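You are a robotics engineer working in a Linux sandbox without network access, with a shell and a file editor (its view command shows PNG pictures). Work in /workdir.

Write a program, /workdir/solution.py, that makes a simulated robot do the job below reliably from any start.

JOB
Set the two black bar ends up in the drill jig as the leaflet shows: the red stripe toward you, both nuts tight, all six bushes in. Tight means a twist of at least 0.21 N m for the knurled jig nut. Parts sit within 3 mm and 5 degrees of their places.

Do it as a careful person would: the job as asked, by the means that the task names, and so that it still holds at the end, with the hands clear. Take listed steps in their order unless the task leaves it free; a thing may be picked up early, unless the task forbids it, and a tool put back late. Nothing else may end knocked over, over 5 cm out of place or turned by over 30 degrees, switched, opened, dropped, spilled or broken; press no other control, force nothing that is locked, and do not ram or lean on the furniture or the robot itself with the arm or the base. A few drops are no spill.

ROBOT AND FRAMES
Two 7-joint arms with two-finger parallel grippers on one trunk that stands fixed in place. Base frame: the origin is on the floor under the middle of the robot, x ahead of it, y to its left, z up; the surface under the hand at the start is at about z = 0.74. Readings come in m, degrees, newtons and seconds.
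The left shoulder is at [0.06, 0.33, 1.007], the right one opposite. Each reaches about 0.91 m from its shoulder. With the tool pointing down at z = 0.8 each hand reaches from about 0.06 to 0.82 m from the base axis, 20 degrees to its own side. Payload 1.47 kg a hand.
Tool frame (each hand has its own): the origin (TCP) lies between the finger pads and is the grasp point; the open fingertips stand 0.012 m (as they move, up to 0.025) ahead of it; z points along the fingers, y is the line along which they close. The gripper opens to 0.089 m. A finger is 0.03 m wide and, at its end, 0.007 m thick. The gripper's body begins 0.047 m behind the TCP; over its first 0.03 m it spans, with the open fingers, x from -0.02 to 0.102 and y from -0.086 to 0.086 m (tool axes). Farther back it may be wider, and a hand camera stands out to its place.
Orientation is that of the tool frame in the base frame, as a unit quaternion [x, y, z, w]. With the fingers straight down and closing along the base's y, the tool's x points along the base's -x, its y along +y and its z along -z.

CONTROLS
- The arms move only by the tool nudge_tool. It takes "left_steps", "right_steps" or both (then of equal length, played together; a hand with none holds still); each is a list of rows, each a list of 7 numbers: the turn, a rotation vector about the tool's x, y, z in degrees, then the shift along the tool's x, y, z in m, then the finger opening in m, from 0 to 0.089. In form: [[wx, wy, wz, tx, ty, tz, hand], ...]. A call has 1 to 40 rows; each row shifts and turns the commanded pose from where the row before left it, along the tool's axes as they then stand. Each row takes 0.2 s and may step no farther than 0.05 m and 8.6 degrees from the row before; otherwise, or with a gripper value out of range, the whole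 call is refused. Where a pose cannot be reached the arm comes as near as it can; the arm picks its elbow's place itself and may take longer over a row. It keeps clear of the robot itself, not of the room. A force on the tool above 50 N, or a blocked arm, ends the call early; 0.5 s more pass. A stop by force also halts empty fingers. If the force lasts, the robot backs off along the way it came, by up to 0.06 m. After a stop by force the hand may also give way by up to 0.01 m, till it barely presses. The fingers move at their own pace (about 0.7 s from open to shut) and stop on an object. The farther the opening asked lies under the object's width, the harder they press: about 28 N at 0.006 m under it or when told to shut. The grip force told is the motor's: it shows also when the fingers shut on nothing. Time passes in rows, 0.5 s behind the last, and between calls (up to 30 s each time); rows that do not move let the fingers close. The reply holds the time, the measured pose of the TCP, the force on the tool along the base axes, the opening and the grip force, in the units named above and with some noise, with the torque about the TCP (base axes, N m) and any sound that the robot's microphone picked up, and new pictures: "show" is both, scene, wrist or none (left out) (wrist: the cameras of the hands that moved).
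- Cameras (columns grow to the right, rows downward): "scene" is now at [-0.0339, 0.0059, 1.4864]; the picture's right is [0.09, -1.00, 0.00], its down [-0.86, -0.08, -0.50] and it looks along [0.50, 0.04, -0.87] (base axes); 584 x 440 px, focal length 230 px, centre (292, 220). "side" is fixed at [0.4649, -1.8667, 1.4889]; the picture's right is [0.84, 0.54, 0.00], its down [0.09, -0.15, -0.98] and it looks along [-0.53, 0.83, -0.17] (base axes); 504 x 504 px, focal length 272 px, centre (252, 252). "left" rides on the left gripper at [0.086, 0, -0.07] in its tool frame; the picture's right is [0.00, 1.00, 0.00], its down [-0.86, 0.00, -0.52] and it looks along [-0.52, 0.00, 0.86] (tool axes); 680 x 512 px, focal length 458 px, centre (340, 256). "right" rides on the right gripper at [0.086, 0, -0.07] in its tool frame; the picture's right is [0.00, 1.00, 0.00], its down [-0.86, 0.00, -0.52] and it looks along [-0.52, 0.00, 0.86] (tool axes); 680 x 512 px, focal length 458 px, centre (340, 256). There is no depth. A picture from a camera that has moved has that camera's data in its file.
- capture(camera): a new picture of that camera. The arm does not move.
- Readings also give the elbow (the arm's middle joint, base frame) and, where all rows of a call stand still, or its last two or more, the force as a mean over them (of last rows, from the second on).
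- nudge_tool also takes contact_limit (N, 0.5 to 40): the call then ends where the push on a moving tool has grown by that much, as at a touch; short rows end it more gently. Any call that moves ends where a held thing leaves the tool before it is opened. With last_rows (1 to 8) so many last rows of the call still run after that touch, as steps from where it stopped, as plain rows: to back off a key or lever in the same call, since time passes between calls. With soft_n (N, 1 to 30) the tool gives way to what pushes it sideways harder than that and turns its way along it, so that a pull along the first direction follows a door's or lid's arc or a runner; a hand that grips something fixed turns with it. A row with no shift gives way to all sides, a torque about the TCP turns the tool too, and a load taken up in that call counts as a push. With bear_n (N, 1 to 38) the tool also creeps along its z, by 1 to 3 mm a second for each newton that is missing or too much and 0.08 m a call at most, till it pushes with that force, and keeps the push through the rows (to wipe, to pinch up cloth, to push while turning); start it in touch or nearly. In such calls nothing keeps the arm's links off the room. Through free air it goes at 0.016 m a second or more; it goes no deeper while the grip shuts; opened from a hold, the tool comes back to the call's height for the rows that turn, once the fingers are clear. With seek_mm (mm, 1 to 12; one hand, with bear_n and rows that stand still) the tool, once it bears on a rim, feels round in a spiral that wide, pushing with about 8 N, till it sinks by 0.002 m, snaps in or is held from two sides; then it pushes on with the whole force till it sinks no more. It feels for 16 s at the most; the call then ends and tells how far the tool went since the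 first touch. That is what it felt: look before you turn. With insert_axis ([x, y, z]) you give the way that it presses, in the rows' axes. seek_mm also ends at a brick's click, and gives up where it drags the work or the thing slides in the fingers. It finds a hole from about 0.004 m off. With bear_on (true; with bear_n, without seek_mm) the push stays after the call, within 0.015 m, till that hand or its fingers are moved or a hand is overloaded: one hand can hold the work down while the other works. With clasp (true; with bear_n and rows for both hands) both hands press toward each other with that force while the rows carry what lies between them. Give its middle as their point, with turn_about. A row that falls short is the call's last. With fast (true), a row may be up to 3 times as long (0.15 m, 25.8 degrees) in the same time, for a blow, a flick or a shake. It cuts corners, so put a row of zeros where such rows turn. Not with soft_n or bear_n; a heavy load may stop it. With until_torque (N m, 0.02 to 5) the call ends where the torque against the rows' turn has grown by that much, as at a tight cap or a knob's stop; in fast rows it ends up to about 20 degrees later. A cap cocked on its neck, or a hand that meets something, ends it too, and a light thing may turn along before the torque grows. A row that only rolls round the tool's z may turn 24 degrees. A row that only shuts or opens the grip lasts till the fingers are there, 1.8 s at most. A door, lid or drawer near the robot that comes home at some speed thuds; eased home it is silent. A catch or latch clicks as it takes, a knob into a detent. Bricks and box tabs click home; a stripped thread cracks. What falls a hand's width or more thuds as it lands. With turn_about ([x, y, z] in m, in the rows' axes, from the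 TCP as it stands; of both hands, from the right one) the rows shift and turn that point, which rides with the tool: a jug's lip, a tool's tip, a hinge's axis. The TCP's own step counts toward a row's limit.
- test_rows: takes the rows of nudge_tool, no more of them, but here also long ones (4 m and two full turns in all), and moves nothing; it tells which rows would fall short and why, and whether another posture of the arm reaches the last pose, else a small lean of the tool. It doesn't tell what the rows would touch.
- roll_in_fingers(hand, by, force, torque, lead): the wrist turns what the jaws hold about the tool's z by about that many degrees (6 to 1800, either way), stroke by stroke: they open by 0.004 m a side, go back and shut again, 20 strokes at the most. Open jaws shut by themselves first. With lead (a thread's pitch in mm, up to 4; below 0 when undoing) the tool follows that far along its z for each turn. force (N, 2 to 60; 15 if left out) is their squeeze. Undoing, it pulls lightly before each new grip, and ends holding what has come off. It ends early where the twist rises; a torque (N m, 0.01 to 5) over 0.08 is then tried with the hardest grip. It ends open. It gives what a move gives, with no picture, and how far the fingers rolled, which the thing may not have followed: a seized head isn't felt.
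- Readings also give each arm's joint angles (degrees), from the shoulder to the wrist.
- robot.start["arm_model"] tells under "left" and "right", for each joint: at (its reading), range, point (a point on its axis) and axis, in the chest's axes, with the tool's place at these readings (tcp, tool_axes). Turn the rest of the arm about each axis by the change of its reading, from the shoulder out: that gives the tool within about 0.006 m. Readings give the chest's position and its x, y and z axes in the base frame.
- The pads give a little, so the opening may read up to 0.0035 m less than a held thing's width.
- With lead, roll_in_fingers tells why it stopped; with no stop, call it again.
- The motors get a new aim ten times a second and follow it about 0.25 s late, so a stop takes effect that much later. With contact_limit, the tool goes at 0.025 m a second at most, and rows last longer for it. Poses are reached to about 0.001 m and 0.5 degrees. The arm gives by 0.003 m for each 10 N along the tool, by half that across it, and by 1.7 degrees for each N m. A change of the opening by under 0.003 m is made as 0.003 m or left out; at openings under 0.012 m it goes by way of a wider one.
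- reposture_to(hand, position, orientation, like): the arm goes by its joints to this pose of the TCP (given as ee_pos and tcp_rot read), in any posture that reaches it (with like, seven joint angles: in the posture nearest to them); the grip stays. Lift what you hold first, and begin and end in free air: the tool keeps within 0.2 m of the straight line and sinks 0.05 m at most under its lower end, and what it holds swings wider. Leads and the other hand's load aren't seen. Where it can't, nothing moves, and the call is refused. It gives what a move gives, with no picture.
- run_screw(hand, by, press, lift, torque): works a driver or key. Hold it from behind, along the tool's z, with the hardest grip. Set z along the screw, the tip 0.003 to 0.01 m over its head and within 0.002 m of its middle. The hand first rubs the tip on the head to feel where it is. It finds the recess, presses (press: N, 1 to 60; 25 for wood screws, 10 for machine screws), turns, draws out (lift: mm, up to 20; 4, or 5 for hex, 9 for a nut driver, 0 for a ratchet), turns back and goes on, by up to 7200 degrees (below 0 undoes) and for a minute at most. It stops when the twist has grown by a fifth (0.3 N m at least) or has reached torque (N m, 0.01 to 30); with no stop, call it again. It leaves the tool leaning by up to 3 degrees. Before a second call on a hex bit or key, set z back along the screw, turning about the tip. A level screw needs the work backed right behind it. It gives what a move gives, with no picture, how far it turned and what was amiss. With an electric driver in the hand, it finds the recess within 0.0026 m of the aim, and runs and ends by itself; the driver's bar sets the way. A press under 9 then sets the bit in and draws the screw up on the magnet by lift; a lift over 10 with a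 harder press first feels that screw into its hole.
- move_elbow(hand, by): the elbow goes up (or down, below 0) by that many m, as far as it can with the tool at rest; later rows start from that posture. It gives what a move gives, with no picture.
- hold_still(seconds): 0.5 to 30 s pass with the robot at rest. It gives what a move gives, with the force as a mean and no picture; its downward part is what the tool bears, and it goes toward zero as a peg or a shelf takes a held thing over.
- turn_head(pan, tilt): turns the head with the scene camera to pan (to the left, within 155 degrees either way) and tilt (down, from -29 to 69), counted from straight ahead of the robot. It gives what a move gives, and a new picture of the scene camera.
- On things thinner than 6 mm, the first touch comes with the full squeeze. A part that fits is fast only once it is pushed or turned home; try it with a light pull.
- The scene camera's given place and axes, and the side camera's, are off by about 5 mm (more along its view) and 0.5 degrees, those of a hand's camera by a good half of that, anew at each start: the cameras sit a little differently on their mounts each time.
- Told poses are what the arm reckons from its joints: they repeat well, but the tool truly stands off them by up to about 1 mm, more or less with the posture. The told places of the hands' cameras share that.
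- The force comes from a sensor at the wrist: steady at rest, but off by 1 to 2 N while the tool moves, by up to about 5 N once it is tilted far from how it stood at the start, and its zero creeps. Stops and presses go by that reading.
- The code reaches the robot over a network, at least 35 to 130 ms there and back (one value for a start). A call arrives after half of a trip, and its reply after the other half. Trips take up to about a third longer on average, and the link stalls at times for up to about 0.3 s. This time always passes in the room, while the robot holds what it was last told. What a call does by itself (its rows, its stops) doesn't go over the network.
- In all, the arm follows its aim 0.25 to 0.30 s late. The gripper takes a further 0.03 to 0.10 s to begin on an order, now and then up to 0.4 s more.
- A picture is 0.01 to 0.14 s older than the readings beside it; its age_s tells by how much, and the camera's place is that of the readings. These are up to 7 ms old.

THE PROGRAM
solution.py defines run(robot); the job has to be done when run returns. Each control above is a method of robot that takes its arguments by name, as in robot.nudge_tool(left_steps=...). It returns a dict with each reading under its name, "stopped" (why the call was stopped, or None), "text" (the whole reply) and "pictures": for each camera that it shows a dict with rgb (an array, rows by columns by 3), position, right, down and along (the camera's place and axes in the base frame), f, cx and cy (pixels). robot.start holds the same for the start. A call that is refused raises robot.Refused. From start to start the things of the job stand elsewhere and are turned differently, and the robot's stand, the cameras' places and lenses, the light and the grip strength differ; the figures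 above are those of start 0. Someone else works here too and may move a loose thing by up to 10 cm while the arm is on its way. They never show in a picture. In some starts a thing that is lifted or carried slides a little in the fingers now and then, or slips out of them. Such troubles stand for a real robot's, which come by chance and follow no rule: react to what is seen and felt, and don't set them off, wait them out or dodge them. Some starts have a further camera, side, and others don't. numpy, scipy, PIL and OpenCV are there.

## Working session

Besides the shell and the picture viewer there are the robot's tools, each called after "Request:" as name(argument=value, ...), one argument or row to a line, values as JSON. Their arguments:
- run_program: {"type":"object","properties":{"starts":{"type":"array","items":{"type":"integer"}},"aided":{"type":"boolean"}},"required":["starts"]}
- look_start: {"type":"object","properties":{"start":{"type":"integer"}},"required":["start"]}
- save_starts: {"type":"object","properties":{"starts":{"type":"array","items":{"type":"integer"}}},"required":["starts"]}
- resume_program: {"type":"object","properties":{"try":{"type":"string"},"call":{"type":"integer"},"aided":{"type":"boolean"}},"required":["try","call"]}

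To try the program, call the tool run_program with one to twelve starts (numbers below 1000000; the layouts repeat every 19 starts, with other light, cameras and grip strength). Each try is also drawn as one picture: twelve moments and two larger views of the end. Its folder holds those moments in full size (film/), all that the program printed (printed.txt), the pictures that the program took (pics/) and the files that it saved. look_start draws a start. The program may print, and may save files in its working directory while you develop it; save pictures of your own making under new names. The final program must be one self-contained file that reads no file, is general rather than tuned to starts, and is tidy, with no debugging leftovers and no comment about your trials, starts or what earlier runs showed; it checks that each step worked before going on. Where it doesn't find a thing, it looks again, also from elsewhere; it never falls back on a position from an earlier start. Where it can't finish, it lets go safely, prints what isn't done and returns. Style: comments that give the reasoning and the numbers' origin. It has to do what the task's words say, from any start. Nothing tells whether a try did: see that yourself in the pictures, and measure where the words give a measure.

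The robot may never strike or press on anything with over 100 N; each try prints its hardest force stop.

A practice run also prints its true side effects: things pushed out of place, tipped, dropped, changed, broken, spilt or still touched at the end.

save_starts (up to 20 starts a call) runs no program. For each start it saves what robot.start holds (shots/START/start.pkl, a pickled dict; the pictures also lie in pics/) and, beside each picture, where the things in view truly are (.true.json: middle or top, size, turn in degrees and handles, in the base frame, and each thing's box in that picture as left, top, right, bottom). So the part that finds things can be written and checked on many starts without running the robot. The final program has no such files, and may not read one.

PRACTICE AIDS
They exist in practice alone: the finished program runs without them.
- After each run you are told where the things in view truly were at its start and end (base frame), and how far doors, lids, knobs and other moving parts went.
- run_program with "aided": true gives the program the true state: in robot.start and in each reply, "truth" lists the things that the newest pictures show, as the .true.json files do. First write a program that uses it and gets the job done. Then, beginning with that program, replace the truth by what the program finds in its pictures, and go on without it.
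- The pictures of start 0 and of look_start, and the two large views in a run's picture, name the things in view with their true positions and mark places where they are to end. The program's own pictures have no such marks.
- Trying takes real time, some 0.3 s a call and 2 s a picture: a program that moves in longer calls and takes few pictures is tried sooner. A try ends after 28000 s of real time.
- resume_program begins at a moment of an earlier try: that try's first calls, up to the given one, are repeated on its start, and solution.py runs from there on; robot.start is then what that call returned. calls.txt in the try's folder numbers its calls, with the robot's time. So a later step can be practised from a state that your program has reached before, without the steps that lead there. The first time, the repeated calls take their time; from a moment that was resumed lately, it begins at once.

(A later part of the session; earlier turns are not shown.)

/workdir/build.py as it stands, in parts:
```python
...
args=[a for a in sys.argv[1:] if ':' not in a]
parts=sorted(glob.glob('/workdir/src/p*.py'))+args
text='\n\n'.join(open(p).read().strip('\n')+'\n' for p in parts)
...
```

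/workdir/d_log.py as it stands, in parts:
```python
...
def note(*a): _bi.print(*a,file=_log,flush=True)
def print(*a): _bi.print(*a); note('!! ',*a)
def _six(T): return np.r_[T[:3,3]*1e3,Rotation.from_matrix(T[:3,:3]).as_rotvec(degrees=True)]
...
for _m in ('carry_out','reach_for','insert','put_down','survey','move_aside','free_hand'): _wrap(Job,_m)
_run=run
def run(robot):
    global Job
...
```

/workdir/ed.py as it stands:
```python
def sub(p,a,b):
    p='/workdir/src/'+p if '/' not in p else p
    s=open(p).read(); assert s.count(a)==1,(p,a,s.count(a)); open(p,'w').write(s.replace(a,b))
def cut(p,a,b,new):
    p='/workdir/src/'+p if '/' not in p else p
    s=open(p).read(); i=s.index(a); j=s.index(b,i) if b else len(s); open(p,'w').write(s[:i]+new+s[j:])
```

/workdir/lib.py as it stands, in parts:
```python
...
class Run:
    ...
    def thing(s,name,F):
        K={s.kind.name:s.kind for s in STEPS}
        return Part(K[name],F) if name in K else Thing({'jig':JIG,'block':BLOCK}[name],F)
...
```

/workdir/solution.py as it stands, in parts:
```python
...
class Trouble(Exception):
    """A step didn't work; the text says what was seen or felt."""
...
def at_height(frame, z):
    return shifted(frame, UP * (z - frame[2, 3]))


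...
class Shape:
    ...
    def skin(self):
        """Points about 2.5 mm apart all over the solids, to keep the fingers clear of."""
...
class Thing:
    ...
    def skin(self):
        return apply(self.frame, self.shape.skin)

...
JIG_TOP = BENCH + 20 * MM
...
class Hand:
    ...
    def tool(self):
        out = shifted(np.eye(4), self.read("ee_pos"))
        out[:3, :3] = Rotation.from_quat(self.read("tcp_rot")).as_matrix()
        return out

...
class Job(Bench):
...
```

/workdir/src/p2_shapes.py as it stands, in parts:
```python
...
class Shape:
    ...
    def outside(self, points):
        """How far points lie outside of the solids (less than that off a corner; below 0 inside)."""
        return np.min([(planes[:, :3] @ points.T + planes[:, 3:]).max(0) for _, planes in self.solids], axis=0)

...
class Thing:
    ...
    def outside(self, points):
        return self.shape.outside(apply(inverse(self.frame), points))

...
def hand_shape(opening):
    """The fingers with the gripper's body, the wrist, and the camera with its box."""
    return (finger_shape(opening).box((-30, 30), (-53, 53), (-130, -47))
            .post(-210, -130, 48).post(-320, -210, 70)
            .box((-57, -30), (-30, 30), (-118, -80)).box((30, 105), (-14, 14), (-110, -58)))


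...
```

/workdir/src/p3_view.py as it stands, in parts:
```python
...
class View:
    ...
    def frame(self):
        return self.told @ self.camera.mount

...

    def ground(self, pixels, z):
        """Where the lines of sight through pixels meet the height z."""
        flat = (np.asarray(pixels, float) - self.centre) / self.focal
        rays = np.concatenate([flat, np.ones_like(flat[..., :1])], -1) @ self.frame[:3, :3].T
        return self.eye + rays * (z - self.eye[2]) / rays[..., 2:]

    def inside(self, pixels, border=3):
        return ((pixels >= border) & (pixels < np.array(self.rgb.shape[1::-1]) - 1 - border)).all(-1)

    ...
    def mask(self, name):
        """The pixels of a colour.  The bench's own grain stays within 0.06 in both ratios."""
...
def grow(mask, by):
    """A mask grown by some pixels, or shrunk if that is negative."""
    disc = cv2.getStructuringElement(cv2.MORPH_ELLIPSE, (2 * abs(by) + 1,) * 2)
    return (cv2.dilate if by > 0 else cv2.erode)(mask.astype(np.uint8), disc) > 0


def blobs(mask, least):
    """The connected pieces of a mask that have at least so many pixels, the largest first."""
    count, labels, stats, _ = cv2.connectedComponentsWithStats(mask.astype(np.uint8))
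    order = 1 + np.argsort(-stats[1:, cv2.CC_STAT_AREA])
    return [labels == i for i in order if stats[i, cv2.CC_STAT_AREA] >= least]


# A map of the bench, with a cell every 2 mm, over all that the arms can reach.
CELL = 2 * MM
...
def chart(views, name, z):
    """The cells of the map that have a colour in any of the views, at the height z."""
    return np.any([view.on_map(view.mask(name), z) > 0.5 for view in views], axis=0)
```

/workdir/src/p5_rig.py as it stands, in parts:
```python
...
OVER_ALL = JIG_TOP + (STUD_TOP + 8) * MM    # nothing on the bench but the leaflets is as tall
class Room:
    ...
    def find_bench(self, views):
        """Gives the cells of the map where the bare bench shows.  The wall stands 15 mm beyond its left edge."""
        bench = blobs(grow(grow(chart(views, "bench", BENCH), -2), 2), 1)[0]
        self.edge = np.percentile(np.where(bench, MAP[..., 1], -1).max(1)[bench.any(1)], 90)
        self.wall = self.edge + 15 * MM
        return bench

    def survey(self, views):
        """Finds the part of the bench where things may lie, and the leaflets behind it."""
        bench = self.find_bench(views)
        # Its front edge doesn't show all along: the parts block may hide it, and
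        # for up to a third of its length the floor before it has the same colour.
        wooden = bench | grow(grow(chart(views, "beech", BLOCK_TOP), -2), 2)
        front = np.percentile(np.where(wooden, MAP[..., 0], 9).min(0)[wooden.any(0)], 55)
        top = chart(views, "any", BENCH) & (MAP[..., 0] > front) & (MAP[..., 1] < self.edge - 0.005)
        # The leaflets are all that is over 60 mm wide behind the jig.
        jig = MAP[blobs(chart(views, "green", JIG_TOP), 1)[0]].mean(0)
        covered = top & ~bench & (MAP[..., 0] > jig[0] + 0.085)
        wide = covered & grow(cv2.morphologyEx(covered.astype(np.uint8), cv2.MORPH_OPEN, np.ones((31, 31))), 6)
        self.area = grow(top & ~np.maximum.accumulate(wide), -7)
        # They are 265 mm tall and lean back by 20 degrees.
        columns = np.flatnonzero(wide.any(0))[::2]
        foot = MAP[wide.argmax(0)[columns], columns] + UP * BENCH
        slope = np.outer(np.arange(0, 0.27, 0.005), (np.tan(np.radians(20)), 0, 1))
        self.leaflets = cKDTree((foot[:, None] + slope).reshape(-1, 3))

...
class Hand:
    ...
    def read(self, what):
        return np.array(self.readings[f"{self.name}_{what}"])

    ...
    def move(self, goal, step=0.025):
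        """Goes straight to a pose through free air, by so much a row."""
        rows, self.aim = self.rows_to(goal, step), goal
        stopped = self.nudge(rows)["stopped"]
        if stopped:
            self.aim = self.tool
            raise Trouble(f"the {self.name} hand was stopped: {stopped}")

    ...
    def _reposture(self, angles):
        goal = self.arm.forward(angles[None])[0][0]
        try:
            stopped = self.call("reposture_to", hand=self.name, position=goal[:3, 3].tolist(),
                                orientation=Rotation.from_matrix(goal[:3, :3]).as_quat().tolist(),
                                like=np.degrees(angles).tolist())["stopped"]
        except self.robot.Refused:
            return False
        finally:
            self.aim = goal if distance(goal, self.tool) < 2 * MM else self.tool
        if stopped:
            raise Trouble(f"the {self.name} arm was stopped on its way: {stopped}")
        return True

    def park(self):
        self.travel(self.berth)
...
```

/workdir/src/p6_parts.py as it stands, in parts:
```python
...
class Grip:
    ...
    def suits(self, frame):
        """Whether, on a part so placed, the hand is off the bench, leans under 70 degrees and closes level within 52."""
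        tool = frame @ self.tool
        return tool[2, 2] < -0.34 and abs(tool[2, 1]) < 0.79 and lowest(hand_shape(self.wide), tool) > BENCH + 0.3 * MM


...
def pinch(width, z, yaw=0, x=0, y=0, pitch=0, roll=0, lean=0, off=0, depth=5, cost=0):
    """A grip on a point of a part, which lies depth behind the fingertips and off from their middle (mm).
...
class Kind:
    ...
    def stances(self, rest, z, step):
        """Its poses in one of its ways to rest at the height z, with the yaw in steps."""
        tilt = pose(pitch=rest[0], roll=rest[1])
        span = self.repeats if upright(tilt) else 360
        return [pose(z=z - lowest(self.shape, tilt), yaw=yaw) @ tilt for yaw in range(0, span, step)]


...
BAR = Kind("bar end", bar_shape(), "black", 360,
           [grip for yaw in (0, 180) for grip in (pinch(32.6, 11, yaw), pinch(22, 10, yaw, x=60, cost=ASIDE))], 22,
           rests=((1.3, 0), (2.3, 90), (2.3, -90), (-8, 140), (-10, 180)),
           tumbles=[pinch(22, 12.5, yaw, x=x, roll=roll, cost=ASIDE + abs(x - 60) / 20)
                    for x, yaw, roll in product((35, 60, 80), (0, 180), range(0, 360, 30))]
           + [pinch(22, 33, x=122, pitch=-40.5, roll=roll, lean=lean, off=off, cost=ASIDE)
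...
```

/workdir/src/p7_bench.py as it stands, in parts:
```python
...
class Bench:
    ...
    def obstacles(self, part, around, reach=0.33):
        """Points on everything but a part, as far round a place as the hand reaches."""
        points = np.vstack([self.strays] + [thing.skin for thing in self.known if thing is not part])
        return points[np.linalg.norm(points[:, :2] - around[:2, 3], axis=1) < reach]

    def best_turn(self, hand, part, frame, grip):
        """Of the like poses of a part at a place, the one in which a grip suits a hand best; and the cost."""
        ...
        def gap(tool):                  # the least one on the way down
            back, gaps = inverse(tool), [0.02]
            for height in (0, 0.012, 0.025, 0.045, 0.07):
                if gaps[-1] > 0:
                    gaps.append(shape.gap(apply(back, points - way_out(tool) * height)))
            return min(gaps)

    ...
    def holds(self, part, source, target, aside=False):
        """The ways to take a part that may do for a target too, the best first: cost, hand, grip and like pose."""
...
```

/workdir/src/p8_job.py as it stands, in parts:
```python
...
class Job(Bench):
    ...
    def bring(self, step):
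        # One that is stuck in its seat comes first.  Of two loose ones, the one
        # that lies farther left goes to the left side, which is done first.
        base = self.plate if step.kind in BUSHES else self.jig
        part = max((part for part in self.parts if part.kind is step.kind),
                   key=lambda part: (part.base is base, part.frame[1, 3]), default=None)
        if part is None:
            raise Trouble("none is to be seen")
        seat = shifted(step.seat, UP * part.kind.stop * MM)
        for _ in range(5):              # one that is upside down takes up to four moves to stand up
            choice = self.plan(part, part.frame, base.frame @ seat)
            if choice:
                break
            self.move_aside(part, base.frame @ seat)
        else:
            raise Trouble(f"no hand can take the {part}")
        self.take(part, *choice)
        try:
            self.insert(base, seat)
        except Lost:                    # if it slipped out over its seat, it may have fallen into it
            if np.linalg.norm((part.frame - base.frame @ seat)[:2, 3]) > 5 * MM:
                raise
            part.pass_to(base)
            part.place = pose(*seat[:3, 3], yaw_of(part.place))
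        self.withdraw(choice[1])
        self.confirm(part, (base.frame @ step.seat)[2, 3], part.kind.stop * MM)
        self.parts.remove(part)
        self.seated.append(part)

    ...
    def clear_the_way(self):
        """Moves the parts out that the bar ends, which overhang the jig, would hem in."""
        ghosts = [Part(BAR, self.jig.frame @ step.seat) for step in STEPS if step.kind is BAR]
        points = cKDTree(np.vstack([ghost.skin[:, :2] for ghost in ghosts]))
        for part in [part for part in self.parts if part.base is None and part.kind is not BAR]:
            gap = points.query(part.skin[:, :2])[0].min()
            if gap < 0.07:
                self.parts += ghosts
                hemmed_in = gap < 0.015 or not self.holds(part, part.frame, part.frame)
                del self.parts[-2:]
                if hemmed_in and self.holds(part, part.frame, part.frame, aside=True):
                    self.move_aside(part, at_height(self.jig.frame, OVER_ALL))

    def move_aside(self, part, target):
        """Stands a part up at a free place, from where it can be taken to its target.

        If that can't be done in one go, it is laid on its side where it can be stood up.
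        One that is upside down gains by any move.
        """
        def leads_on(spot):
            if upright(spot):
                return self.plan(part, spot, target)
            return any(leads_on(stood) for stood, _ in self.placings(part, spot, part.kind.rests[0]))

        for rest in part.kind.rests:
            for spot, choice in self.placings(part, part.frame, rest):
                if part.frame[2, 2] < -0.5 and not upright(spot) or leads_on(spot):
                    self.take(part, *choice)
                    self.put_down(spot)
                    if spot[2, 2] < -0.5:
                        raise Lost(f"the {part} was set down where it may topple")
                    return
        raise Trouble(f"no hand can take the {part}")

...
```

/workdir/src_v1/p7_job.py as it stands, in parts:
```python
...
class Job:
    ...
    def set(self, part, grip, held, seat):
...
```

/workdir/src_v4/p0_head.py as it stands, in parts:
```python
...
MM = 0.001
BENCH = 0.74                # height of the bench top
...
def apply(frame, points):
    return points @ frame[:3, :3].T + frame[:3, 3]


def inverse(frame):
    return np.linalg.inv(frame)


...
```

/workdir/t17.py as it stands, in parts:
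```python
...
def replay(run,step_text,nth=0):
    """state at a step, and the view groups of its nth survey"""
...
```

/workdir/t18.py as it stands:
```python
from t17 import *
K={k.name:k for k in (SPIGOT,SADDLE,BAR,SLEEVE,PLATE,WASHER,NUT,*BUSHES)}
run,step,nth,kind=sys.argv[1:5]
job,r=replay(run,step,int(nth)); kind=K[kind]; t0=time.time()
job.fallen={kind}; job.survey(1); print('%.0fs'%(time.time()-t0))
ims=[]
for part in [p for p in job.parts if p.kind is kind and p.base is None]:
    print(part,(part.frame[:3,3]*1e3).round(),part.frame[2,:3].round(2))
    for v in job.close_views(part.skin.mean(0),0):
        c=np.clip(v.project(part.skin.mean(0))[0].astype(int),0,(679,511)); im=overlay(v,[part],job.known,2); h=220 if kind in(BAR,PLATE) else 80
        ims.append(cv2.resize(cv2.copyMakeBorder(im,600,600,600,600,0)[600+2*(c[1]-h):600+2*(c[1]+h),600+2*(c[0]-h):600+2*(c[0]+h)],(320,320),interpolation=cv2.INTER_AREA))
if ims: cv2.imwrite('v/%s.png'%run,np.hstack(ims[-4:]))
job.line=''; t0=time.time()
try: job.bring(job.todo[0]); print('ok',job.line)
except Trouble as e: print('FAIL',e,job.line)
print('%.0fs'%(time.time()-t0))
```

```bash
cd /workdir && export OPENBLAS_NUM_THREADS=1 && cat > t19.py <<'EOF'
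from t17 import *
job,r=replay('017_start23','right bar end',0)
job.fallen={BAR}; job.survey(1); part=[p for p in job.parts if p.kind is BAR][0]
print(part.frame)
pts=job.obstacles(part,part.frame)
cands={}
for s in (12,16,22,28,34):
    x,z=98.2+.76*s,12.5+.65*s
    for roll,lean,off in product((90,-90),range(0,360,30),(8,0,-8)): cands[('bent',s,roll,lean,off)]=pinch(22,z,x=x,pitch=-40.5,roll=roll,lean=lean,off=off)
for lean,off,d in product(range(0,360,30),(0,8,-8),(5,10,16)): cands[('ring',lean,off,d)]=pinch(24,12,roll=90,lean=lean,off=off,depth=d)
for x,yaw,roll in product((35,45,60,70,80),(0,180),range(0,360,15)): cands[('tube',x,yaw,roll)]=pinch(22,12.5,yaw,x=x,roll=roll)
for k,g in cands.items():
    if g.suits(part.frame) and hand_shape(g.width + 2 * MM).gap(apply(inverse(g.tool), BAR.shape.skin)) > 0:
        T=part.frame@g.tool; sh=hand_shape(g.wide); o=sh.outside(apply(inverse(T),pts)); i=o.argmin()
        if o[i]>-.001: print(k,T[2,1:3].round(2),round(o[i]*1e3,1),np.isfinite(job.best_turn(job.left,part,part.frame,g)[0]),'stand',any(g.suits(f) for f in BAR.stances(BAR.rests[0],BENCH,45)))
EOF
python3 t19.py
```

```text
   puzzled bar end 0.64 [371. -13. 755.] [-0.06 -1.    0.07]
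[[-0.9969  0.0586 -0.0526  0.4245]
 [ 0.048  -0.0762 -0.9959  0.0008]
 [-0.0623 -0.9954  0.0732  0.7567]
 [ 0.      0.      0.      1.    ]]
('bent', 16, -90, 210, -8) [-0.1  -0.86] -0.4 False stand False
('tube', 35, 0, 60) [-0.43 -0.9 ] 0.5 False stand False
('tube', 35, 180, 300) [ 0.43 -0.9 ] 0.5 False stand False
('tube', 45, 0, 75) [-0.19 -0.98] 0.0 False stand False
('tube', 45, 0, 90) [ 0.07 -1.  ] -0.3 False stand False
('tube', 45, 0, 105) [ 0.33 -0.94] -0.3 False stand False
('tube', 45, 180, 255) [-0.33 -0.94] -0.3 False stand False
('tube', 45, 180, 270) [-0.07 -1.  ] -0.3 False stand False
('tube', 45, 180, 285) [ 0.19 -0.98] 0.0 False stand False
('tube', 60, 0, 75) [-0.19 -0.98] -0.8 False stand False
('tube', 60, 180, 285) [ 0.19 -0.98] -0.8 False stand False
```

```bash
cd /workdir && cp -r src src_v5 && python3 - <<'EOF'
from ed import *
import re
# debugging notes out
for f in ('p7_bench.py','p8_job.py'):
    p='/workdir/src/'+f; s=open(p).read(); s=re.sub(r'^ *note\(.*\n','',s,flags=re.M); open(p,'w').write(s)
sub('p8_job.py','''            self.move_aside(part, base.frame @ seat)
        else:
            raise Trouble(f"no hand can take the {part}")
''','''            if not (self.move_aside(part, base.frame @ seat) or any(map(self.move_aside, self.neighbours(part)))):
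                break
        if choice is None:
            raise Trouble(f"no hand can take the {part}")
''')
sub('p8_job.py','''                if hemmed_in and self.holds(part, part.frame, part.frame, aside=True):
                    self.move_aside(part, at_height(self.jig.frame, OVER_ALL))
''','''                if hemmed_in:
                    self.move_aside(part)

    def neighbours(self, part):
        """The loose parts that lie so near to one that they may keep the fingers from it."""
        points = cKDTree(part.skin)
        return [other for other in self.parts
                if other is not part and other.base is None and points.query(other.skin)[0].min() < 0.03]
''')
cut('p8_job.py','    def move_aside','        def leads_on','''    def move_aside(self, part, target=None):
        """Stands a part up at a free place from where it can be taken to its target; tells if it has moved it.

        If that can't be done in one go, it is laid on its side where it can be stood up.
        One that is upside down gains by any move.  The target is over the jig, unless one is given.
        """
        if target is None:
            target = at_height(self.jig.frame, OVER_ALL)

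''')
sub('p8_job.py','''                    return
        raise Trouble(f"no hand can take the {part}")
''','''                    return True
        return False
''')
# a missing bench or jig is a trouble, not a crash
sub('p3_view.py','''# A map of the bench''','''def largest(mask, name):
    """The largest piece of a mask, which is taken for the thing named."""
    if not mask.any():
        raise Trouble(f"the {name} isn't to be seen")
    return blobs(mask, 1)[0]


# A map of the bench''')
sub('p5_rig.py','blobs(grow(grow(chart(views, "bench", BENCH), -2), 2), 1)[0]','largest(grow(grow(chart(views, "bench", BENCH), -2), 2), "bench")')
sub('p5_rig.py','MAP[blobs(chart(views, "green", JIG_TOP), 1)[0]]','MAP[largest(chart(views, "green", JIG_TOP), "jig")]')
EOF
export OPENBLAS_NUM_THREADS=1; time python3 t18.py 017_start23 "right bar end" 0 "bar end"; python3 build.py; python3 -m pyflakes solution.py; awk 'length>120{print FILENAME": "FNR": "length}' solution.py
```

```text
30s
bar end [424.   1. 757.] [-0.06 -1.    0.07]
ok  bri:l6>(440,300) bar:lL6>(320,40 side) bar:rL62>(580,-19) bar:r0
30s
solution.py: 999: 121
real	1m0.550s
user	0m59.849s
sys	0m0.549s
python3.13: No module named pyflakes
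```

```bash
cd /workdir && sed -n 999p solution.py; python3 - <<'EOF'
import ast,collections,re
s=open('solution.py').read(); t=ast.parse(s)
names=collections.Counter(re.findall(r'[A-Za-z_]\w*',s))
for n in ast.walk(t):
    if isinstance(n,(ast.FunctionDef,ast.ClassDef)) and names[n.name]<2: print('unused def',n.name)
    if isinstance(n,ast.Name) and isinstance(n.ctx,ast.Store) and names[n.id]<2: print('unused name',n.id,n.lineno)
    if isinstance(n,ast.Attribute) and isinstance(n.ctx,ast.Store) and names[n.attr]<2: print('unused attr',n.attr)
    if isinstance(n,ast.alias) and names[n.asname or n.name]<2: print('unused import',n.name)
    if isinstance(n,ast.FunctionDef):
        loads={m.id for m in ast.walk(n) if isinstance(m,ast.Name) and isinstance(m.ctx,ast.Load)}
        for a in n.args.args:
            if a.arg not in loads and a.arg!='self': print('unused arg',n.name,a.arg)
        for m in ast.walk(n):
            if isinstance(m,ast.Name) and isinstance(m.ctx,ast.Store) and m.id not in loads and m.id!='_': print('unused local',n.name,m.id)
import builtins
defined={n.id for n in ast.walk(t) if isinstance(n,ast.Name) and isinstance(n.ctx,ast.Store)}|{n.name for n in ast.walk(t) if isinstance(n,(ast.FunctionDef,ast.ClassDef))}|{a.arg for n in ast.walk(t) if isinstance(n,ast.arguments) for a in n.args+n.kwonlyargs+[x for x in (n.vararg,n.kwarg) if x]}|{(a.asname or a.name) for a in ast.walk(t) if isinstance(a,ast.alias)}|{n.name for n in ast.walk(t) if isinstance(n,ast.ExceptHandler)}|set(dir(builtins))
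print('undefined',{n.id for n in ast.walk(t) if isinstance(n,ast.Name)}-defined)
EOF
```

```text
        """Whether, on a part so placed, the hand is off the bench, leans under 70 degrees and closes level within 52."""
unused local blobs count
unused def run
unused def ground
undefined set()
```

```bash
cd /workdir && python3 - <<'EOF'
from ed import *
sub('p6_parts.py','''"""Whether, on a part so placed, the hand is off the bench, leans under 70 degrees and closes level within 52."""''','''"""Whether the hand is off the bench, leans under 70 degrees and closes within 52 of level."""''')
sub('p3_view.py','count, labels, stats, _ = cv2.connected','_, labels, stats, _ = cv2.connected')
cut('p3_view.py','    def ground(self','    def inside(self','')
# the dev log gets by wrappers what the notes in the source gave
s=open('d_log.py').read()
if '_confirm' not in s:
    s=s.replace("_run=run\n","""_puzzle=puzzle_out
def puzzle_out(kind,*a):
    score,part=_puzzle(kind,*a); note('   puzzled',kind.name,round(score,2),(part.skin.mean(0)/MM).round(),part.frame[2,:3].round(2)); return score,part
_push=Job.push_home
def _lpush(self,tool):
    ok=_push(self,tool); note('   home' if ok else '   STUCK',round((self.hand.tool[2,3]-tool[2,3])/MM,2),self.hand.read('force')); return ok
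Job.push_home=_lpush
_refit=refit
def refit(thing,starts,*a,**k):
    q=_refit(thing,starts,*a,**k)
    if _sys._getframe(1).f_code.co_name=='confirm': note('   seen',round(q,2),_six(inverse(starts[0])@thing.frame)) # _confirm
    return q
_run=run
""")
    open('d_log.py','w').write(s)
EOF
grep -n "\.ground(" src/*.py; python3 build.py d_log.py && python3 -c "import ast;ast.parse(open('solution.py').read())" && rm -rf src_v5 && cp -r src src_v5 && echo built
```

```text
built
```

Request:
run_program(
  starts=[46,47,48,49,50,51,52,53,54,55,56,57],
)

```text
start 46: the program ran to its end; ended at 1481 s after 609 calls; force stops 0; side effects: none; picture: runs/018_start46/film.png
truly, at the start (base frame, m): jig bridge plate middle [0.43, 0.196, 0.746], turned -97.0 degrees; jig spigot middle [0.355, 0.292, 0.77], turned -91.0 degrees; jig saddle middle [0.462, 0.367, 0.754], turned -132.0 degrees; black bar end middle [0.509, 0.485, 0.763], turned -143.0 degrees; jig sleeve middle [0.549, 0.389, 0.757], turned -42.0 degrees; thick washer middle [0.356, 0.347, 0.772], turned -91.0 degrees; large drill bush middle [0.352, 0.162, 0.762], turned -91.0 degrees; middle drill bush middle [0.353, 0.202, 0.762], turned -91.0 degrees; small drill bush middle [0.354, 0.242, 0.762], turned -91.0 degrees; jig saddle middle [0.655, 0.006, 0.754], turned -140.0 degrees; black bar end middle [0.54, -0.094, 0.763], turned -15.0 degrees; jig sleeve middle [0.415, -0.025, 0.757], turned -100.0 degrees; large drill bush middle [0.352, 0.122, 0.762], turned -91.0 degrees; middle drill bush middle [0.351, 0.082, 0.762], turned -91.0 degrees; knurled jig nut middle [0.572, 0.287, 0.748], turned 73.0 degrees; knurled jig nut middle [0.566, -0.018, 0.748], turned 79.0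 degrees
truly, at the end (base frame, m): jig bridge plate middle [0.572, 0.16, 0.801], turned -90.0 degrees; jig spigot middle [0.52, 0.195, 0.768], turned -120.0 degrees; jig saddle middle [0.572, 0.195, 0.766], turned -90.0 degrees; black bar end middle [0.576, 0.195, 0.794], turned 0.0 degrees; large drill bush middle [0.554, 0.195, 0.807], turned -135.0 degrees; middle drill bush middle [0.572, 0.195, 0.807], turned -135.0 degrees; small drill bush middle [0.59, 0.195, 0.807], turned -45.0 degrees; jig spigot middle [0.52, 0.125, 0.768], turned -60.0 degrees; jig saddle middle [0.572, 0.125, 0.766], turned -90.0 degrees; black bar end middle [0.576, 0.125, 0.794], turned 0.0 degrees; jig sleeve middle [0.572, 0.078, 0.777], turned -112.0 degrees; thick washer middle [0.572, 0.078, 0.809], turned -59.0 degrees; large drill bush middle [0.554, 0.125, 0.807], turned -45.0 degrees; middle drill bush middle [0.572, 0.125, 0.807], turned -45.0 degrees; small drill bush middle [0.59, 0.125, 0.807], turned -45.0 degrees; knurled jig nut middle [0.572, 0.078, 0.82], turned 81.0 degrees
Trying to put in the right bar end: the bar end has left the fingers.
Trying to put in the right bar end: the bar end isn't where it was.

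start 47: the program ran to its end; ended at 1725 s after 714 calls; force stops 0; side effects: none; picture: runs/018_start47/film.png
truly, at the start (base frame, m): jig bridge plate middle [0.383, 0.096, 0.746], turned -94.0 degrees; jig saddle middle [0.519, 0.307, 0.754], turned -19.0 degrees; black bar end middle [0.371, 0.309, 0.763], turned -102.0 degrees; jig sleeve middle [0.54, -0.016, 0.757], turned -177.0 degrees; jig saddle middle [0.615, 0.104, 0.754], turned -30.0 degrees; black bar end middle [0.407, -0.107, 0.763], turned 123.0 degrees; knurled jig nut middle [0.502, 0.424, 0.748], turned 14.0 degrees; knurled jig nut middle [0.548, -0.074, 0.748], turned -92.0 degrees; wooden spindle middle [0.39, -0.24, 0.776], turned -90.0 degrees; stripped bar end middle [0.536, -0.234, 0.761], turned -180.0 degrees; wooden spindle middle [0.39, -0.305, 0.776], turned -90.0 degrees; stripped bar end middle [0.536, -0.3, 0.761], turned -180.0 degrees; jig parts block middle [0.297, 0.081, 0.757], turned -88.0 degrees; masking collar middle [0.39, -0.381, 0.744], turned -90.0 degrees
truly, at the end (base frame, m): jig bridge plate middle [0.522, 0.11, 0.801], turned -90.0 degrees; jig spigot middle [0.47, 0.145, 0.768], turned -120.0 degrees; jig saddle middle [0.522, 0.145, 0.766], turned 90.0 degrees; black bar end middle [0.526, 0.145, 0.794], turned 0.0 degrees; thick washer middle [0.522, 0.193, 0.809], turned -90.0 degrees; large drill bush middle [0.504, 0.146, 0.807], turned 37.0 degrees; middle drill bush middle [0.522, 0.145, 0.807], turned -45.0 degrees; small drill bush middle [0.54, 0.146, 0.807], turned -45.0 degrees; jig spigot middle [0.47, 0.075, 0.768], turned -60.0 degrees; jig saddle middle [0.522, 0.075, 0.766], turned -90.0 degrees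; black bar end middle [0.526, 0.075, 0.794], turned 0.0 degrees; jig sleeve middle [0.522, 0.028, 0.777], turned -175.0 degrees; thick washer middle [0.522, 0.028, 0.809], turned -60.0 degrees; large drill bush middle [0.504, 0.075, 0.807], turned -45.0 degrees; middle drill bush middle [0.522, 0.075, 0.807], turned -45.0 degrees; small drill bush middle [0.54, 0.075, 0.807], turned -45.0 degrees
Trying to put in the left saddle: the saddle has left the fingers.
Trying to put in the left large bush: the large bush has left the fingers.
Trying to put in the left large bush: the large bush isn't where it was.
Trying to put in the left large bush: the large bush has left the fingers.

start 48: the program ran to its end; ended at 1302 s after 531 calls; force stops 0; side effects: none; picture: runs/018_start48/film.png
truly, at the start (base frame, m): jig bridge plate middle [0.404, 0.43, 0.746], turned -98.0 degrees; jig saddle middle [0.563, 0.296, 0.754], turned -119.0 degrees; black bar end middle [0.505, 0.43, 0.763], turned -73.0 degrees; jig sleeve middle [0.423, 0.255, 0.757], turned -44.0 degrees; jig saddle middle [0.538, -0.025, 0.754], turned 66.0 degrees; black bar end middle [0.525, -0.12, 0.763], turned -23.0 degrees; jig sleeve middle [0.394, 0.134, 0.757], turned -73.0 degrees; knurled jig nut middle [0.6, -0.017, 0.748], turned 147.0 degrees; knurled jig nut middle [0.622, 0.206, 0.748], turned -170.0 degrees; jig parts block middle [0.339, 0.083, 0.757], turned -92.0 degrees; wooden spindle middle [0.39, -0.24, 0.776], turned -90.0 degrees; stripped bar end middle [0.536, -0.234, 0.761], turned -180.0 degrees
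truly, at the end (base frame, m): jig bridge plate middle [0.521, 0.11, 0.801], turned -90.0 degrees; jig spigot middle [0.47, 0.145, 0.768], turned -122.0 degrees; jig saddle middle [0.522, 0.145, 0.766], turned -90.0 degrees; black bar end middle [0.526, 0.145, 0.794], turned 0.0 degrees; jig sleeve middle [0.522, 0.192, 0.777], turned 31.0 degrees; thick washer middle [0.522, 0.192, 0.809], turned -106.0 degrees; large drill bush middle [0.504, 0.145, 0.807], turned -135.0 degrees; middle drill bush middle [0.521, 0.145, 0.807], turned -135.0 degrees; small drill bush middle [0.539, 0.145, 0.807], turned -135.0 degrees; jig spigot middle [0.47, 0.075, 0.768], turned -60.0 degrees; jig saddle middle [0.522, 0.075, 0.766], turned 90.0 degrees; black bar end middle [0.526, 0.075, 0.794], turned 0.0 degrees; jig sleeve middle [0.522, 0.028, 0.777], turned -66.0 degrees; thick washer middle [0.522, 0.028, 0.809], turned -60.0 degrees; large drill bush middle [0.504, 0.075, 0.807], turned -135.0 degrees; middle drill bush middle [0.521, 0.075, 0.807], turned -135.0 degrees
Trying to put in the bridge plate: the bridge plate has left the fingers.

start 49: the program ran to its end; ended at 1220 s after 521 calls; force stops 0; side effects: none; picture: runs/018_start49/film.png
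truly, at the start (base frame, m): jig bridge plate middle [0.421, 0.103, 0.746], turned -93.0 degrees; jig saddle middle [0.537, 0.214, 0.754], turned 46.0 degrees; black bar end middle [0.486, 0.318, 0.763], turned 164.0 degrees; jig sleeve middle [0.648, 0.199, 0.757], turned -133.0 degrees; large drill bush middle [0.337, 0.122, 0.762], turned -90.0 degrees; middle drill bush middle [0.337, 0.162, 0.762], turned -90.0 degrees; jig spigot middle [0.338, -0.048, 0.77], turned -90.0 degrees; jig saddle middle [0.68, 0.089, 0.754], turned -119.0 degrees; black bar end middle [0.521, -0.222, 0.763], turned -177.0 degrees; jig sleeve middle [0.665, -0.018, 0.757], turned -149.0 degrees; thick washer middle [0.338, -0.103, 0.772], turned -90.0 degrees; large drill bush middle [0.337, 0.082, 0.762], turned -90.0 degrees; middle drill bush middle [0.337, 0.042, 0.762], turned -90.0 degrees; small drill bush middle [0.337, 0.002, 0.762], turned -90.0 degrees; knurled jig nut middle [0.526, -0.094, 0.748], turned 112.0 degrees; knurled jig nut middle [0.409, -0.157, 0.748], turned -96.0 degrees
truly, at the end (base frame, m): jig bridge plate middle [0.571, 0.06, 0.801], turned -90.0 degrees; jig spigot middle [0.52, 0.095, 0.768], turned -135.0 degrees; jig saddle middle [0.572, 0.095, 0.766], turned 90.0 degrees; black bar end middle [0.576, 0.095, 0.794], turned 0.0 degrees; thick washer middle [0.572, 0.142, 0.809], turned -104.0 degrees; large drill bush middle [0.554, 0.095, 0.807], turned -135.0 degrees; middle drill bush middle [0.572, 0.095, 0.807], turned -135.0 degrees; small drill bush middle [0.59, 0.095, 0.807], turned -45.0 degrees; jig spigot middle [0.52, 0.025, 0.768], turned -60.0 degrees; jig saddle middle [0.572, 0.025, 0.766], turned -90.0 degrees; black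 bar end middle [0.576, 0.025, 0.794], turned 0.0 degrees; jig sleeve middle [0.572, -0.022, 0.777], turned -175.0 degrees; thick washer middle [0.572, -0.022, 0.809], turned -59.0 degrees; large drill bush middle [0.554, 0.025, 0.807], turned -45.0 degrees; middle drill bush middle [0.572, 0.025, 0.807], turned -45.0 degrees; small drill bush middle [0.59, 0.025, 0.807], turned -44.0 degrees
Trying to put in the left saddle: the saddle isn't where it was.

start 50: the program ran to its end; ended at 1206 s after 507 calls; force stops 0; side effects: none; picture: runs/018_start50/film.png
truly, at the start (base frame, m): jig bridge plate middle [0.379, 0.159, 0.746], turned -96.0 degrees; jig spigot middle [0.301, 0.333, 0.77], turned -91.0 degrees; jig saddle middle [0.444, 0.308, 0.754], turned -89.0 degrees; black bar end middle [0.393, 0.447, 0.763], turned -113.0 degrees; jig sleeve middle [0.602, 0.155, 0.757], turned -104.0 degrees; jig spigot middle [0.297, 0.033, 0.77], turned -91.0 degrees; jig saddle middle [0.509, 0.002, 0.754], turned -42.0 degrees; black bar end middle [0.539, -0.077, 0.763], turned 164.0 degrees; jig sleeve middle [0.614, 0.079, 0.757], turned -156.0 degrees; thick washer middle [0.297, -0.022, 0.772], turned -91.0 degrees; knurled jig nut middle [0.577, 0.339, 0.748], turned -176.0 degrees; knurled jig nut middle [0.383, 0.02, 0.748], turned 79.0 degrees; wooden spindle middle [0.39, -0.19, 0.776], turned -90.0 degrees; stripped bar end middle [0.536, -0.184, 0.761], turned -180.0 degrees; wooden spindle middle [0.39, -0.255, 0.776], turned -90.0 degrees; jig parts block middle [0.299, 0.183, 0.757], turned -91.0 degrees
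truly, at the end (base frame, m): jig bridge plate middle [0.522, 0.161, 0.801], turned -90.0 degrees; jig spigot middle [0.47, 0.195, 0.768], turned -167.0 degrees; jig saddle middle [0.522, 0.195, 0.766], turned -90.0 degrees; black bar end middle [0.526, 0.195, 0.794], turned 0.0 degrees; large drill bush middle [0.504, 0.195, 0.807], turned -135.0 degrees; middle drill bush middle [0.522, 0.195, 0.807], turned -44.0 degrees; small drill bush middle [0.54, 0.196, 0.807], turned -135.0 degrees; jig spigot middle [0.47, 0.125, 0.768], turned -57.0 degrees; jig saddle middle [0.522, 0.125, 0.766], turned -90.0 degrees; black bar end middle [0.526, 0.125, 0.794], turned 0.0 degrees; jig sleeve middle [0.522, 0.078, 0.777], turned -149.0 degrees; thick washer middle [0.522, 0.078, 0.809], turned -60.0 degrees; large drill bush middle [0.504, 0.126, 0.807], turned -45.0 degrees; middle drill bush middle [0.523, 0.126, 0.807], turned -44.0 degrees; small drill bush middle [0.54, 0.126, 0.807], turned -45.0 degrees; knurled jig nut middle [0.522, 0.242, 0.82], turned 177.0 degrees

start 51: the program ran to its end; ended at 1319 s after 560 calls; force stops 0; side effects: none; picture: runs/018_start51/film.png
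truly, at the start (base frame, m): jig bridge plate middle [0.396, -0.009, 0.746], turned -82.0 degrees; jig spigot middle [0.31, 0.219, 0.77], turned -95.0 degrees; jig saddle middle [0.454, 0.206, 0.754], turned 171.0 degrees; black bar end middle [0.465, 0.327, 0.763], turned -121.0 degrees; jig sleeve middle [0.552, 0.262, 0.757], turned -85.0 degrees; thick washer middle [0.315, 0.274, 0.772], turned -95.0 degrees; large drill bush middle [0.3, 0.09, 0.762], turned -95.0 degrees; jig spigot middle [0.287, -0.08, 0.77], turned -95.0 degrees; jig saddle middle [0.613, -0.082, 0.754], turned 131.0 degrees; black bar end middle [0.459, -0.203, 0.763], turned 14.0 degrees; jig sleeve middle [0.629, -0.197, 0.757], turned 108.0 degrees; thick washer middle [0.282, -0.135, 0.772], turned -95.0 degrees; knurled jig nut middle [0.623, 0.074, 0.748], turned -29.0 degrees; knurled jig nut middle [0.503, -0.106, 0.748], turned 42.0 degrees; wooden spindle middle [0.39, -0.29, 0.776], turned -90.0 degrees; stripped bar end middle [0.536, -0.284, 0.761], turned -180.0 degrees
truly, at the end (base frame, m): jig bridge plate middle [0.522, 0.06, 0.801], turned -90.0 degrees; jig spigot middle [0.47, 0.095, 0.768], turned -138.0 degrees; jig saddle middle [0.522, 0.095, 0.766], turned 90.0 degrees; black bar end middle [0.526, 0.095, 0.794], turned 0.0 degrees; thick washer middle [0.522, 0.142, 0.809], turned -106.0 degrees; large drill bush middle [0.504, 0.094, 0.807], turned -135.0 degrees; middle drill bush middle [0.522, 0.094, 0.807], turned -135.0 degrees; small drill bush middle [0.541, 0.095, 0.807], turned -45.0 degrees; jig spigot middle [0.47, 0.025, 0.768], turned -58.0 degrees; jig saddle middle [0.522, 0.025, 0.766], turned 90.0 degrees; black bar end middle [0.526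, 0.025, 0.794], turned 0.0 degrees; jig sleeve middle [0.522, -0.022, 0.777], turned 130.0 degrees; thick washer middle [0.522, -0.022, 0.809], turned -92.0 degrees; large drill bush middle [0.504, 0.025, 0.807], turned -45.0 degrees; middle drill bush middle [0.523, 0.025, 0.807], turned -45.0 degrees; small drill bush middle [0.54, 0.025, 0.807], turned 46.0 degrees

start 52: the program ran to its end; ended at 1491 s after 602 calls; force stops 0; side effects: none; picture: runs/018_start52/film.png
truly, at the start (base frame, m): jig bridge plate middle [0.338, 0.189, 0.746], turned 83.0 degrees; jig spigot middle [0.242, 0.284, 0.77], turned -90.0 degrees; jig saddle middle [0.566, 0.196, 0.754], turned -85.0 degrees; black bar end middle [0.461, 0.391, 0.763], turned -8.0 degrees; jig sleeve middle [0.565, 0.329, 0.757], turned -24.0 degrees; thick washer middle [0.242, 0.339, 0.772], turned -90.0 degrees; jig spigot middle [0.243, -0.016, 0.77], turned -90.0 degrees; jig saddle middle [0.371, 0.019, 0.754], turned 21.0 degrees; black bar end middle [0.496, -0.062, 0.763], turned 7.0 degrees; jig sleeve middle [0.391, 0.331, 0.757], turned 2.0 degrees; thick washer middle [0.244, -0.071, 0.772], turned -90.0 degrees; knurled jig nut middle [0.579, 0.124, 0.748], turned -24.0 degrees; stripped bar end middle [0.486, -0.184, 0.761], turned -180.0 degrees; wooden spindle middle [0.34, -0.19, 0.776], turned -90.0 degrees; stripped bar end middle [0.486, -0.25, 0.761], turned -180.0 degrees; jig parts block middle [0.243, 0.134, 0.757], turned -90.0 degrees
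truly, at the end (base frame, m): jig bridge plate middle [0.472, 0.16, 0.801], turned -90.0 degrees; jig spigot middle [0.42, 0.195, 0.768], turned -105.0 degrees; jig saddle middle [0.472, 0.195, 0.766], turned -90.0 degrees; black bar end middle [0.476, 0.195, 0.794], turned 0.0 degrees; large drill bush middle [0.455, 0.195, 0.807], turned -135.0 degrees; middle drill bush middle [0.473, 0.195, 0.807], turned -45.0 degrees; small drill bush middle [0.491, 0.195, 0.807], turned -135.0 degrees; jig spigot middle [0.42, 0.125, 0.768], turned -73.0 degrees; jig saddle middle [0.472, 0.125, 0.766], turned 90.0 degrees; black bar end middle [0.476, 0.125, 0.794], turned 0.0 degrees; thick washer middle [0.472, 0.078, 0.809], turned -60.0 degrees; large drill bush middle [0.454, 0.126, 0.807], turned -45.0 degrees; middle drill bush middle [0.473, 0.126, 0.807], turned -45.0 degrees; small drill bush middle [0.491, 0.125, 0.807], turned -45.0 degrees; knurled jig nut middle [0.472, 0.242, 0.82], turned -107.0 degrees; knurled jig nut middle [0.472, 0.078, 0.82], turned -35.0 degrees
Trying to put in the left bar end: the bar end has left the fingers.
Trying to put in the left washer: the washer has left the fingers.

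start 53: the program ran to its end; ended at 1246 s after 519 calls; force stops 0; side effects: none; picture: runs/018_start53/film.png
truly, at the start (base frame, m): jig bridge plate middle [0.447, 0.073, 0.746], turned -91.0 degrees; jig saddle middle [0.53, 0.268, 0.754], turned 102.0 degrees; black bar end middle [0.552, 0.347, 0.763], turned -170.0 degrees; jig sleeve middle [0.687, 0.128, 0.757], turned -57.0 degrees; large drill bush middle [0.346, 0.114, 0.762], turned -92.0 degrees; middle drill bush middle [0.347, 0.154, 0.762], turned -92.0 degrees; jig spigot middle [0.341, -0.055, 0.77], turned -92.0 degrees; jig saddle middle [0.379, -0.221, 0.754], turned -2.0 degrees; black bar end middle [0.476, -0.151, 0.763], turned 7.0 degrees; jig sleeve middle [0.443, -0.095, 0.757], turned 27.0 degrees; thick washer middle [0.339, -0.11, 0.772], turned -92.0 degrees; large drill bush middle [0.344, 0.074, 0.762], turned -92.0 degrees; middle drill bush middle [0.343, 0.034, 0.762], turned -92.0 degrees; small drill bush middle [0.342, -0.006, 0.762], turned -92.0 degrees; knurled jig nut middle [0.67, 0.0, 0.748], turned 155.0 degrees; knurled jig nut middle [0.629, -0.202, 0.748], turned 80.0 degrees
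truly, at the end (base frame, m): jig bridge plate middle [0.572, 0.06, 0.801], turned -90.0 degrees; jig spigot middle [0.52, 0.095, 0.768], turned -166.0 degrees; jig saddle middle [0.572, 0.095, 0.766], turned 90.0 degrees; black bar end middle [0.576, 0.095, 0.794], turned 0.0 degrees; jig sleeve middle [0.572, 0.142, 0.777], turned -27.0 degrees; thick washer middle [0.572, 0.142, 0.809], turned -151.0 degrees; large drill bush middle [0.554, 0.096, 0.807], turned -136.0 degrees; middle drill bush middle [0.572, 0.096, 0.807], turned -135.0 degrees; small drill bush middle [0.59, 0.095, 0.807], turned -136.0 degrees; jig spigot middle [0.52, 0.025, 0.768], turned -59.0 degrees; jig saddle middle [0.572, 0.025, 0.766], turned 90.0 degrees; black bar end middle [0.576, 0.025, 0.794], turned 0.0 degrees; jig sleeve middle [0.572, -0.022, 0.777], turned 57.0 degrees; thick washer middle [0.572, -0.022, 0.809], turned -76.0 degrees; large drill bush middle [0.554, 0.026, 0.807], turned -136.0 degrees; middle drill bush middle [0.572, 0.026, 0.807], turned -136.0 degrees

start 54: the program ran to its end; ended at 1252 s after 521 calls; force stops 0; side effects: none; picture: runs/018_start54/film.png
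truly, at the start (base frame, m): jig bridge plate middle [0.434, 0.045, 0.746], turned 83.0 degrees; jig spigot middle [0.353, 0.254, 0.77], turned -90.0 degrees; jig saddle middle [0.482, 0.403, 0.754], turned 10.0 degrees; black bar end middle [0.507, 0.249, 0.763], turned 163.0 degrees; jig sleeve middle [0.71, 0.25, 0.757], turned -109.0 degrees; thick washer middle [0.353, 0.309, 0.772], turned -90.0 degrees; large drill bush middle [0.354, 0.124, 0.762], turned -90.0 degrees; middle drill bush middle [0.354, 0.164, 0.762], turned -90.0 degrees; small drill bush middle [0.353, 0.204, 0.762], turned -90.0 degrees; jig spigot middle [0.355, -0.046, 0.77], turned -90.0 degrees; jig saddle middle [0.662, 0.162, 0.754], turned 180.0 degrees; black bar end middle [0.537, -0.129, 0.763], turned -2.0 degrees; jig sleeve middle [0.389, -0.212, 0.757], turned -103.0 degrees; thick washer middle [0.356, -0.101, 0.772], turned -90.0 degrees; large drill bush middle [0.354, 0.084, 0.762], turned -90.0 degrees; middle drill bush middle [0.355, 0.044, 0.762], turned -90.0 degrees
truly, at the end (base frame, m): jig bridge plate middle [0.572, 0.06, 0.801], turned -90.0 degrees; jig spigot middle [0.52, 0.095, 0.768], turned -121.0 degrees; jig saddle middle [0.572, 0.095, 0.766], turned -90.0 degrees; black bar end middle [0.576, 0.095, 0.794], turned 0.0 degrees; thick washer middle [0.572, 0.142, 0.809], turned -138.0 degrees; large drill bush middle [0.555, 0.095, 0.807], turned -135.0 degrees; middle drill bush middle [0.573, 0.095, 0.807], turned -136.0 degrees; small drill bush middle [0.59, 0.095, 0.807], turned -135.0 degrees; jig spigot middle [0.52, 0.025, 0.768], turned -59.0 degrees; jig saddle middle [0.572, 0.025, 0.766], turned -90.0 degrees; black bar end middle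 [0.576, 0.025, 0.794], turned 0.0 degrees; jig sleeve middle [0.572, -0.022, 0.777], turned -50.0 degrees; thick washer middle [0.572, -0.022, 0.809], turned -75.0 degrees; large drill bush middle [0.554, 0.025, 0.807], turned -135.0 degrees; middle drill bush middle [0.573, 0.025, 0.807], turned -134.0 degrees; small drill bush middle [0.59, 0.025, 0.807], turned -135.0 degrees
Trying to put in the bridge plate: the bridge plate isn't where it was.

start 55: the program ran to its end; ended at 1268 s after 552 calls; force stops 0; side effects: none; picture: runs/018_start55/film.png
truly, at the start (base frame, m): jig bridge plate middle [0.364, 0.149, 0.746], turned -90.0 degrees; jig spigot middle [0.297, 0.231, 0.77], turned -92.0 degrees; jig saddle middle [0.386, 0.383, 0.754], turned -159.0 degrees; black bar end middle [0.561, 0.344, 0.763], turned -15.0 degrees; jig sleeve middle [0.364, -0.088, 0.757], turned 162.0 degrees; jig spigot middle [0.286, -0.069, 0.77], turned -92.0 degrees; jig saddle middle [0.534, -0.007, 0.754], turned -1.0 degrees; black bar end middle [0.485, -0.072, 0.763], turned -10.0 degrees; jig sleeve middle [0.516, 0.253, 0.757], turned 87.0 degrees; knurled jig nut middle [0.52, 0.472, 0.748], turned -25.0 degrees; knurled jig nut middle [0.63, 0.144, 0.748], turned 150.0 degrees; wooden spindle middle [0.39, -0.24, 0.776], turned -90.0 degrees; jig parts block middle [0.292, 0.081, 0.757], turned -92.0 degrees; wooden spindle middle [0.39, -0.305, 0.776], turned -90.0 degrees; masking cap middle [0.315, -0.264, 0.748], turned -90.0 degrees; stripped bar end middle [0.536, -0.234, 0.761], turned -180.0 degrees
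truly, at the end (base frame, m): jig bridge plate middle [0.522, 0.11, 0.801], turned -90.0 degrees; jig spigot middle [0.47, 0.145, 0.768], turned -135.0 degrees; jig saddle middle [0.522, 0.145, 0.766], turned 90.0 degrees; black bar end middle [0.526, 0.145, 0.794], turned 0.0 degrees; jig sleeve middle [0.522, 0.028, 0.777], turned 151.0 degrees; thick washer middle [0.522, 0.192, 0.809], turned -105.0 degrees; large drill bush middle [0.504, 0.145, 0.807], turned -135.0 degrees; middle drill bush middle [0.523, 0.145, 0.807], turned -45.0 degrees; small drill bush middle [0.541, 0.145, 0.807], turned -45.0 degrees; jig spigot middle [0.47, 0.075, 0.768], turned -60.0 degrees; jig saddle middle [0.522, 0.075, 0.766], turned -90.0 degrees; black bar end middle [0.526, 0.075, 0.794], turned 0.0 degrees; thick washer middle [0.522, 0.028, 0.809], turned -60.0 degrees; large drill bush middle [0.505, 0.075, 0.807], turned -45.0 degrees; middle drill bush middle [0.523, 0.075, 0.807], turned -45.0 degrees; small drill bush middle [0.541, 0.075, 0.807], turned -45.0 degrees

start 56: the program ran to its end; ended at 1199 s after 507 calls; force stops 0; side effects: none; picture: runs/018_start56/film.png
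truly, at the start (base frame, m): jig bridge plate middle [0.357, 0.062, 0.746], turned -91.0 degrees; jig saddle middle [0.418, 0.422, 0.754], turned 104.0 degrees; black bar end middle [0.545, 0.411, 0.763], turned -125.0 degrees; jig sleeve middle [0.448, 0.319, 0.757], turned 129.0 degrees; jig saddle middle [0.614, -0.094, 0.754], turned -166.0 degrees; black bar end middle [0.521, -0.101, 0.763], turned 77.0 degrees; jig sleeve middle [0.435, -0.057, 0.757], turned 71.0 degrees; knurled jig nut middle [0.319, 0.382, 0.748], turned 138.0 degrees; knurled jig nut middle [0.616, 0.118, 0.748], turned -38.0 degrees; wooden spindle middle [0.39, -0.24, 0.776], turned -90.0 degrees; jig parts block middle [0.288, 0.105, 0.757], turned -90.0 degrees; stripped bar end middle [0.536, -0.234, 0.761], turned -180.0 degrees; wooden spindle middle [0.39, -0.305, 0.776], turned -90.0 degrees; masking cap middle [0.315, -0.264, 0.748], turned -90.0 degrees
truly, at the end (base frame, m): jig bridge plate middle [0.522, 0.11, 0.801], turned -90.0 degrees; jig spigot middle [0.47, 0.145, 0.768], turned -165.0 degrees; jig saddle middle [0.522, 0.145, 0.766], turned 90.0 degrees; black bar end middle [0.526, 0.145, 0.794], turned 0.0 degrees; thick washer middle [0.522, 0.193, 0.809], turned -135.0 degrees; large drill bush middle [0.504, 0.145, 0.807], turned -135.0 degrees; middle drill bush middle [0.522, 0.145, 0.807], turned -45.0 degrees; small drill bush middle [0.54, 0.145, 0.807], turned -135.0 degrees; jig spigot middle [0.47, 0.075, 0.768], turned -60.0 degrees; jig saddle middle [0.522, 0.075, 0.766], turned -90.0 degrees; black bar end middle [0.526, 0.075, 0.794], turned 0.0 degrees; jig sleeve middle [0.521, 0.028, 0.777], turned 102.0 degrees; thick washer middle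 [0.522, 0.028, 0.809], turned -75.0 degrees; large drill bush middle [0.504, 0.075, 0.807], turned -45.0 degrees; middle drill bush middle [0.522, 0.075, 0.807], turned -45.0 degrees; small drill bush middle [0.54, 0.075, 0.807], turned -45.0 degrees

start 57: the program ran to its end; ended at 1708 s after 683 calls; force stops 0; side effects: none; picture: runs/018_start57/film.png
truly, at the start (base frame, m): jig bridge plate middle [0.351, 0.14, 0.746], turned -101.0 degrees; jig spigot middle [0.245, 0.175, 0.77], turned -87.0 degrees; jig saddle middle [0.569, 0.058, 0.754], turned 132.0 degrees; black bar end middle [0.473, 0.349, 0.763], turned 163.0 degrees; jig sleeve middle [0.52, 0.27, 0.757], turned -100.0 degrees; thick washer middle [0.242, 0.23, 0.772], turned -87.0 degrees; jig spigot middle [0.26, -0.125, 0.77], turned -87.0 degrees; jig saddle middle [0.509, -0.048, 0.754], turned -167.0 degrees; black bar end middle [0.425, -0.118, 0.763], turned -3.0 degrees; jig sleeve middle [0.295, 0.277, 0.757], turned 162.0 degrees; thick washer middle [0.263, -0.18, 0.772], turned -87.0 degrees; knurled jig nut middle [0.334, 0.417, 0.748], turned -76.0 degrees; knurled jig nut middle [0.337, -0.191, 0.748], turned 20.0 degrees; jig parts block middle [0.253, 0.025, 0.757], turned -87.0 degrees; jig leaflet middle [0.733, 0.137, 0.873], turned -95.0 degrees; stripped bar end middle [0.486, -0.234, 0.761], turned -180.0 degrees
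truly, at the end (base frame, m): jig bridge plate middle [0.472, 0.11, 0.801], turned -90.0 degrees; jig spigot middle [0.42, 0.145, 0.768], turned -122.0 degrees; jig saddle middle [0.472, 0.145, 0.766], turned 90.0 degrees; black bar end middle [0.476, 0.145, 0.794], turned 0.0 degrees; large drill bush middle [0.455, 0.145, 0.807], turned -136.0 degrees; middle drill bush middle [0.473, 0.145, 0.807], turned -45.0 degrees; small drill bush middle [0.491, 0.146, 0.807], turned -54.0 degrees; jig spigot middle [0.42, 0.075, 0.768], turned -47.0 degrees; jig saddle middle [0.472, 0.075, 0.766], turned -90.0 degrees; black bar end middle [0.476, 0.075, 0.794], turned 0.0 degrees; thick washer middle [0.472, 0.028, 0.809], turned -75.0 degrees; large drill bush middle [0.455, 0.075, 0.807], turned -45.0 degrees; middle drill bush middle [0.473, 0.075, 0.807], turned -45.0 degrees; small drill bush middle [0.491, 0.075, 0.807], turned -31.0 degrees; knurled jig nut middle [0.472, 0.192, 0.82], turned -111.0 degrees; knurled jig nut middle [0.472, 0.028, 0.82], turned 58.0 degrees
Trying to put in the left bar end: the bridge plate has left the fingers.
Trying to put in the right bar end: the bar end isn't where it was.
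Trying to put in the right nut: the nut isn't where it was.
Trying to put in the right nut: the nut isn't where it was.
Trying to put in the right nut: the nut isn't where it was.
```

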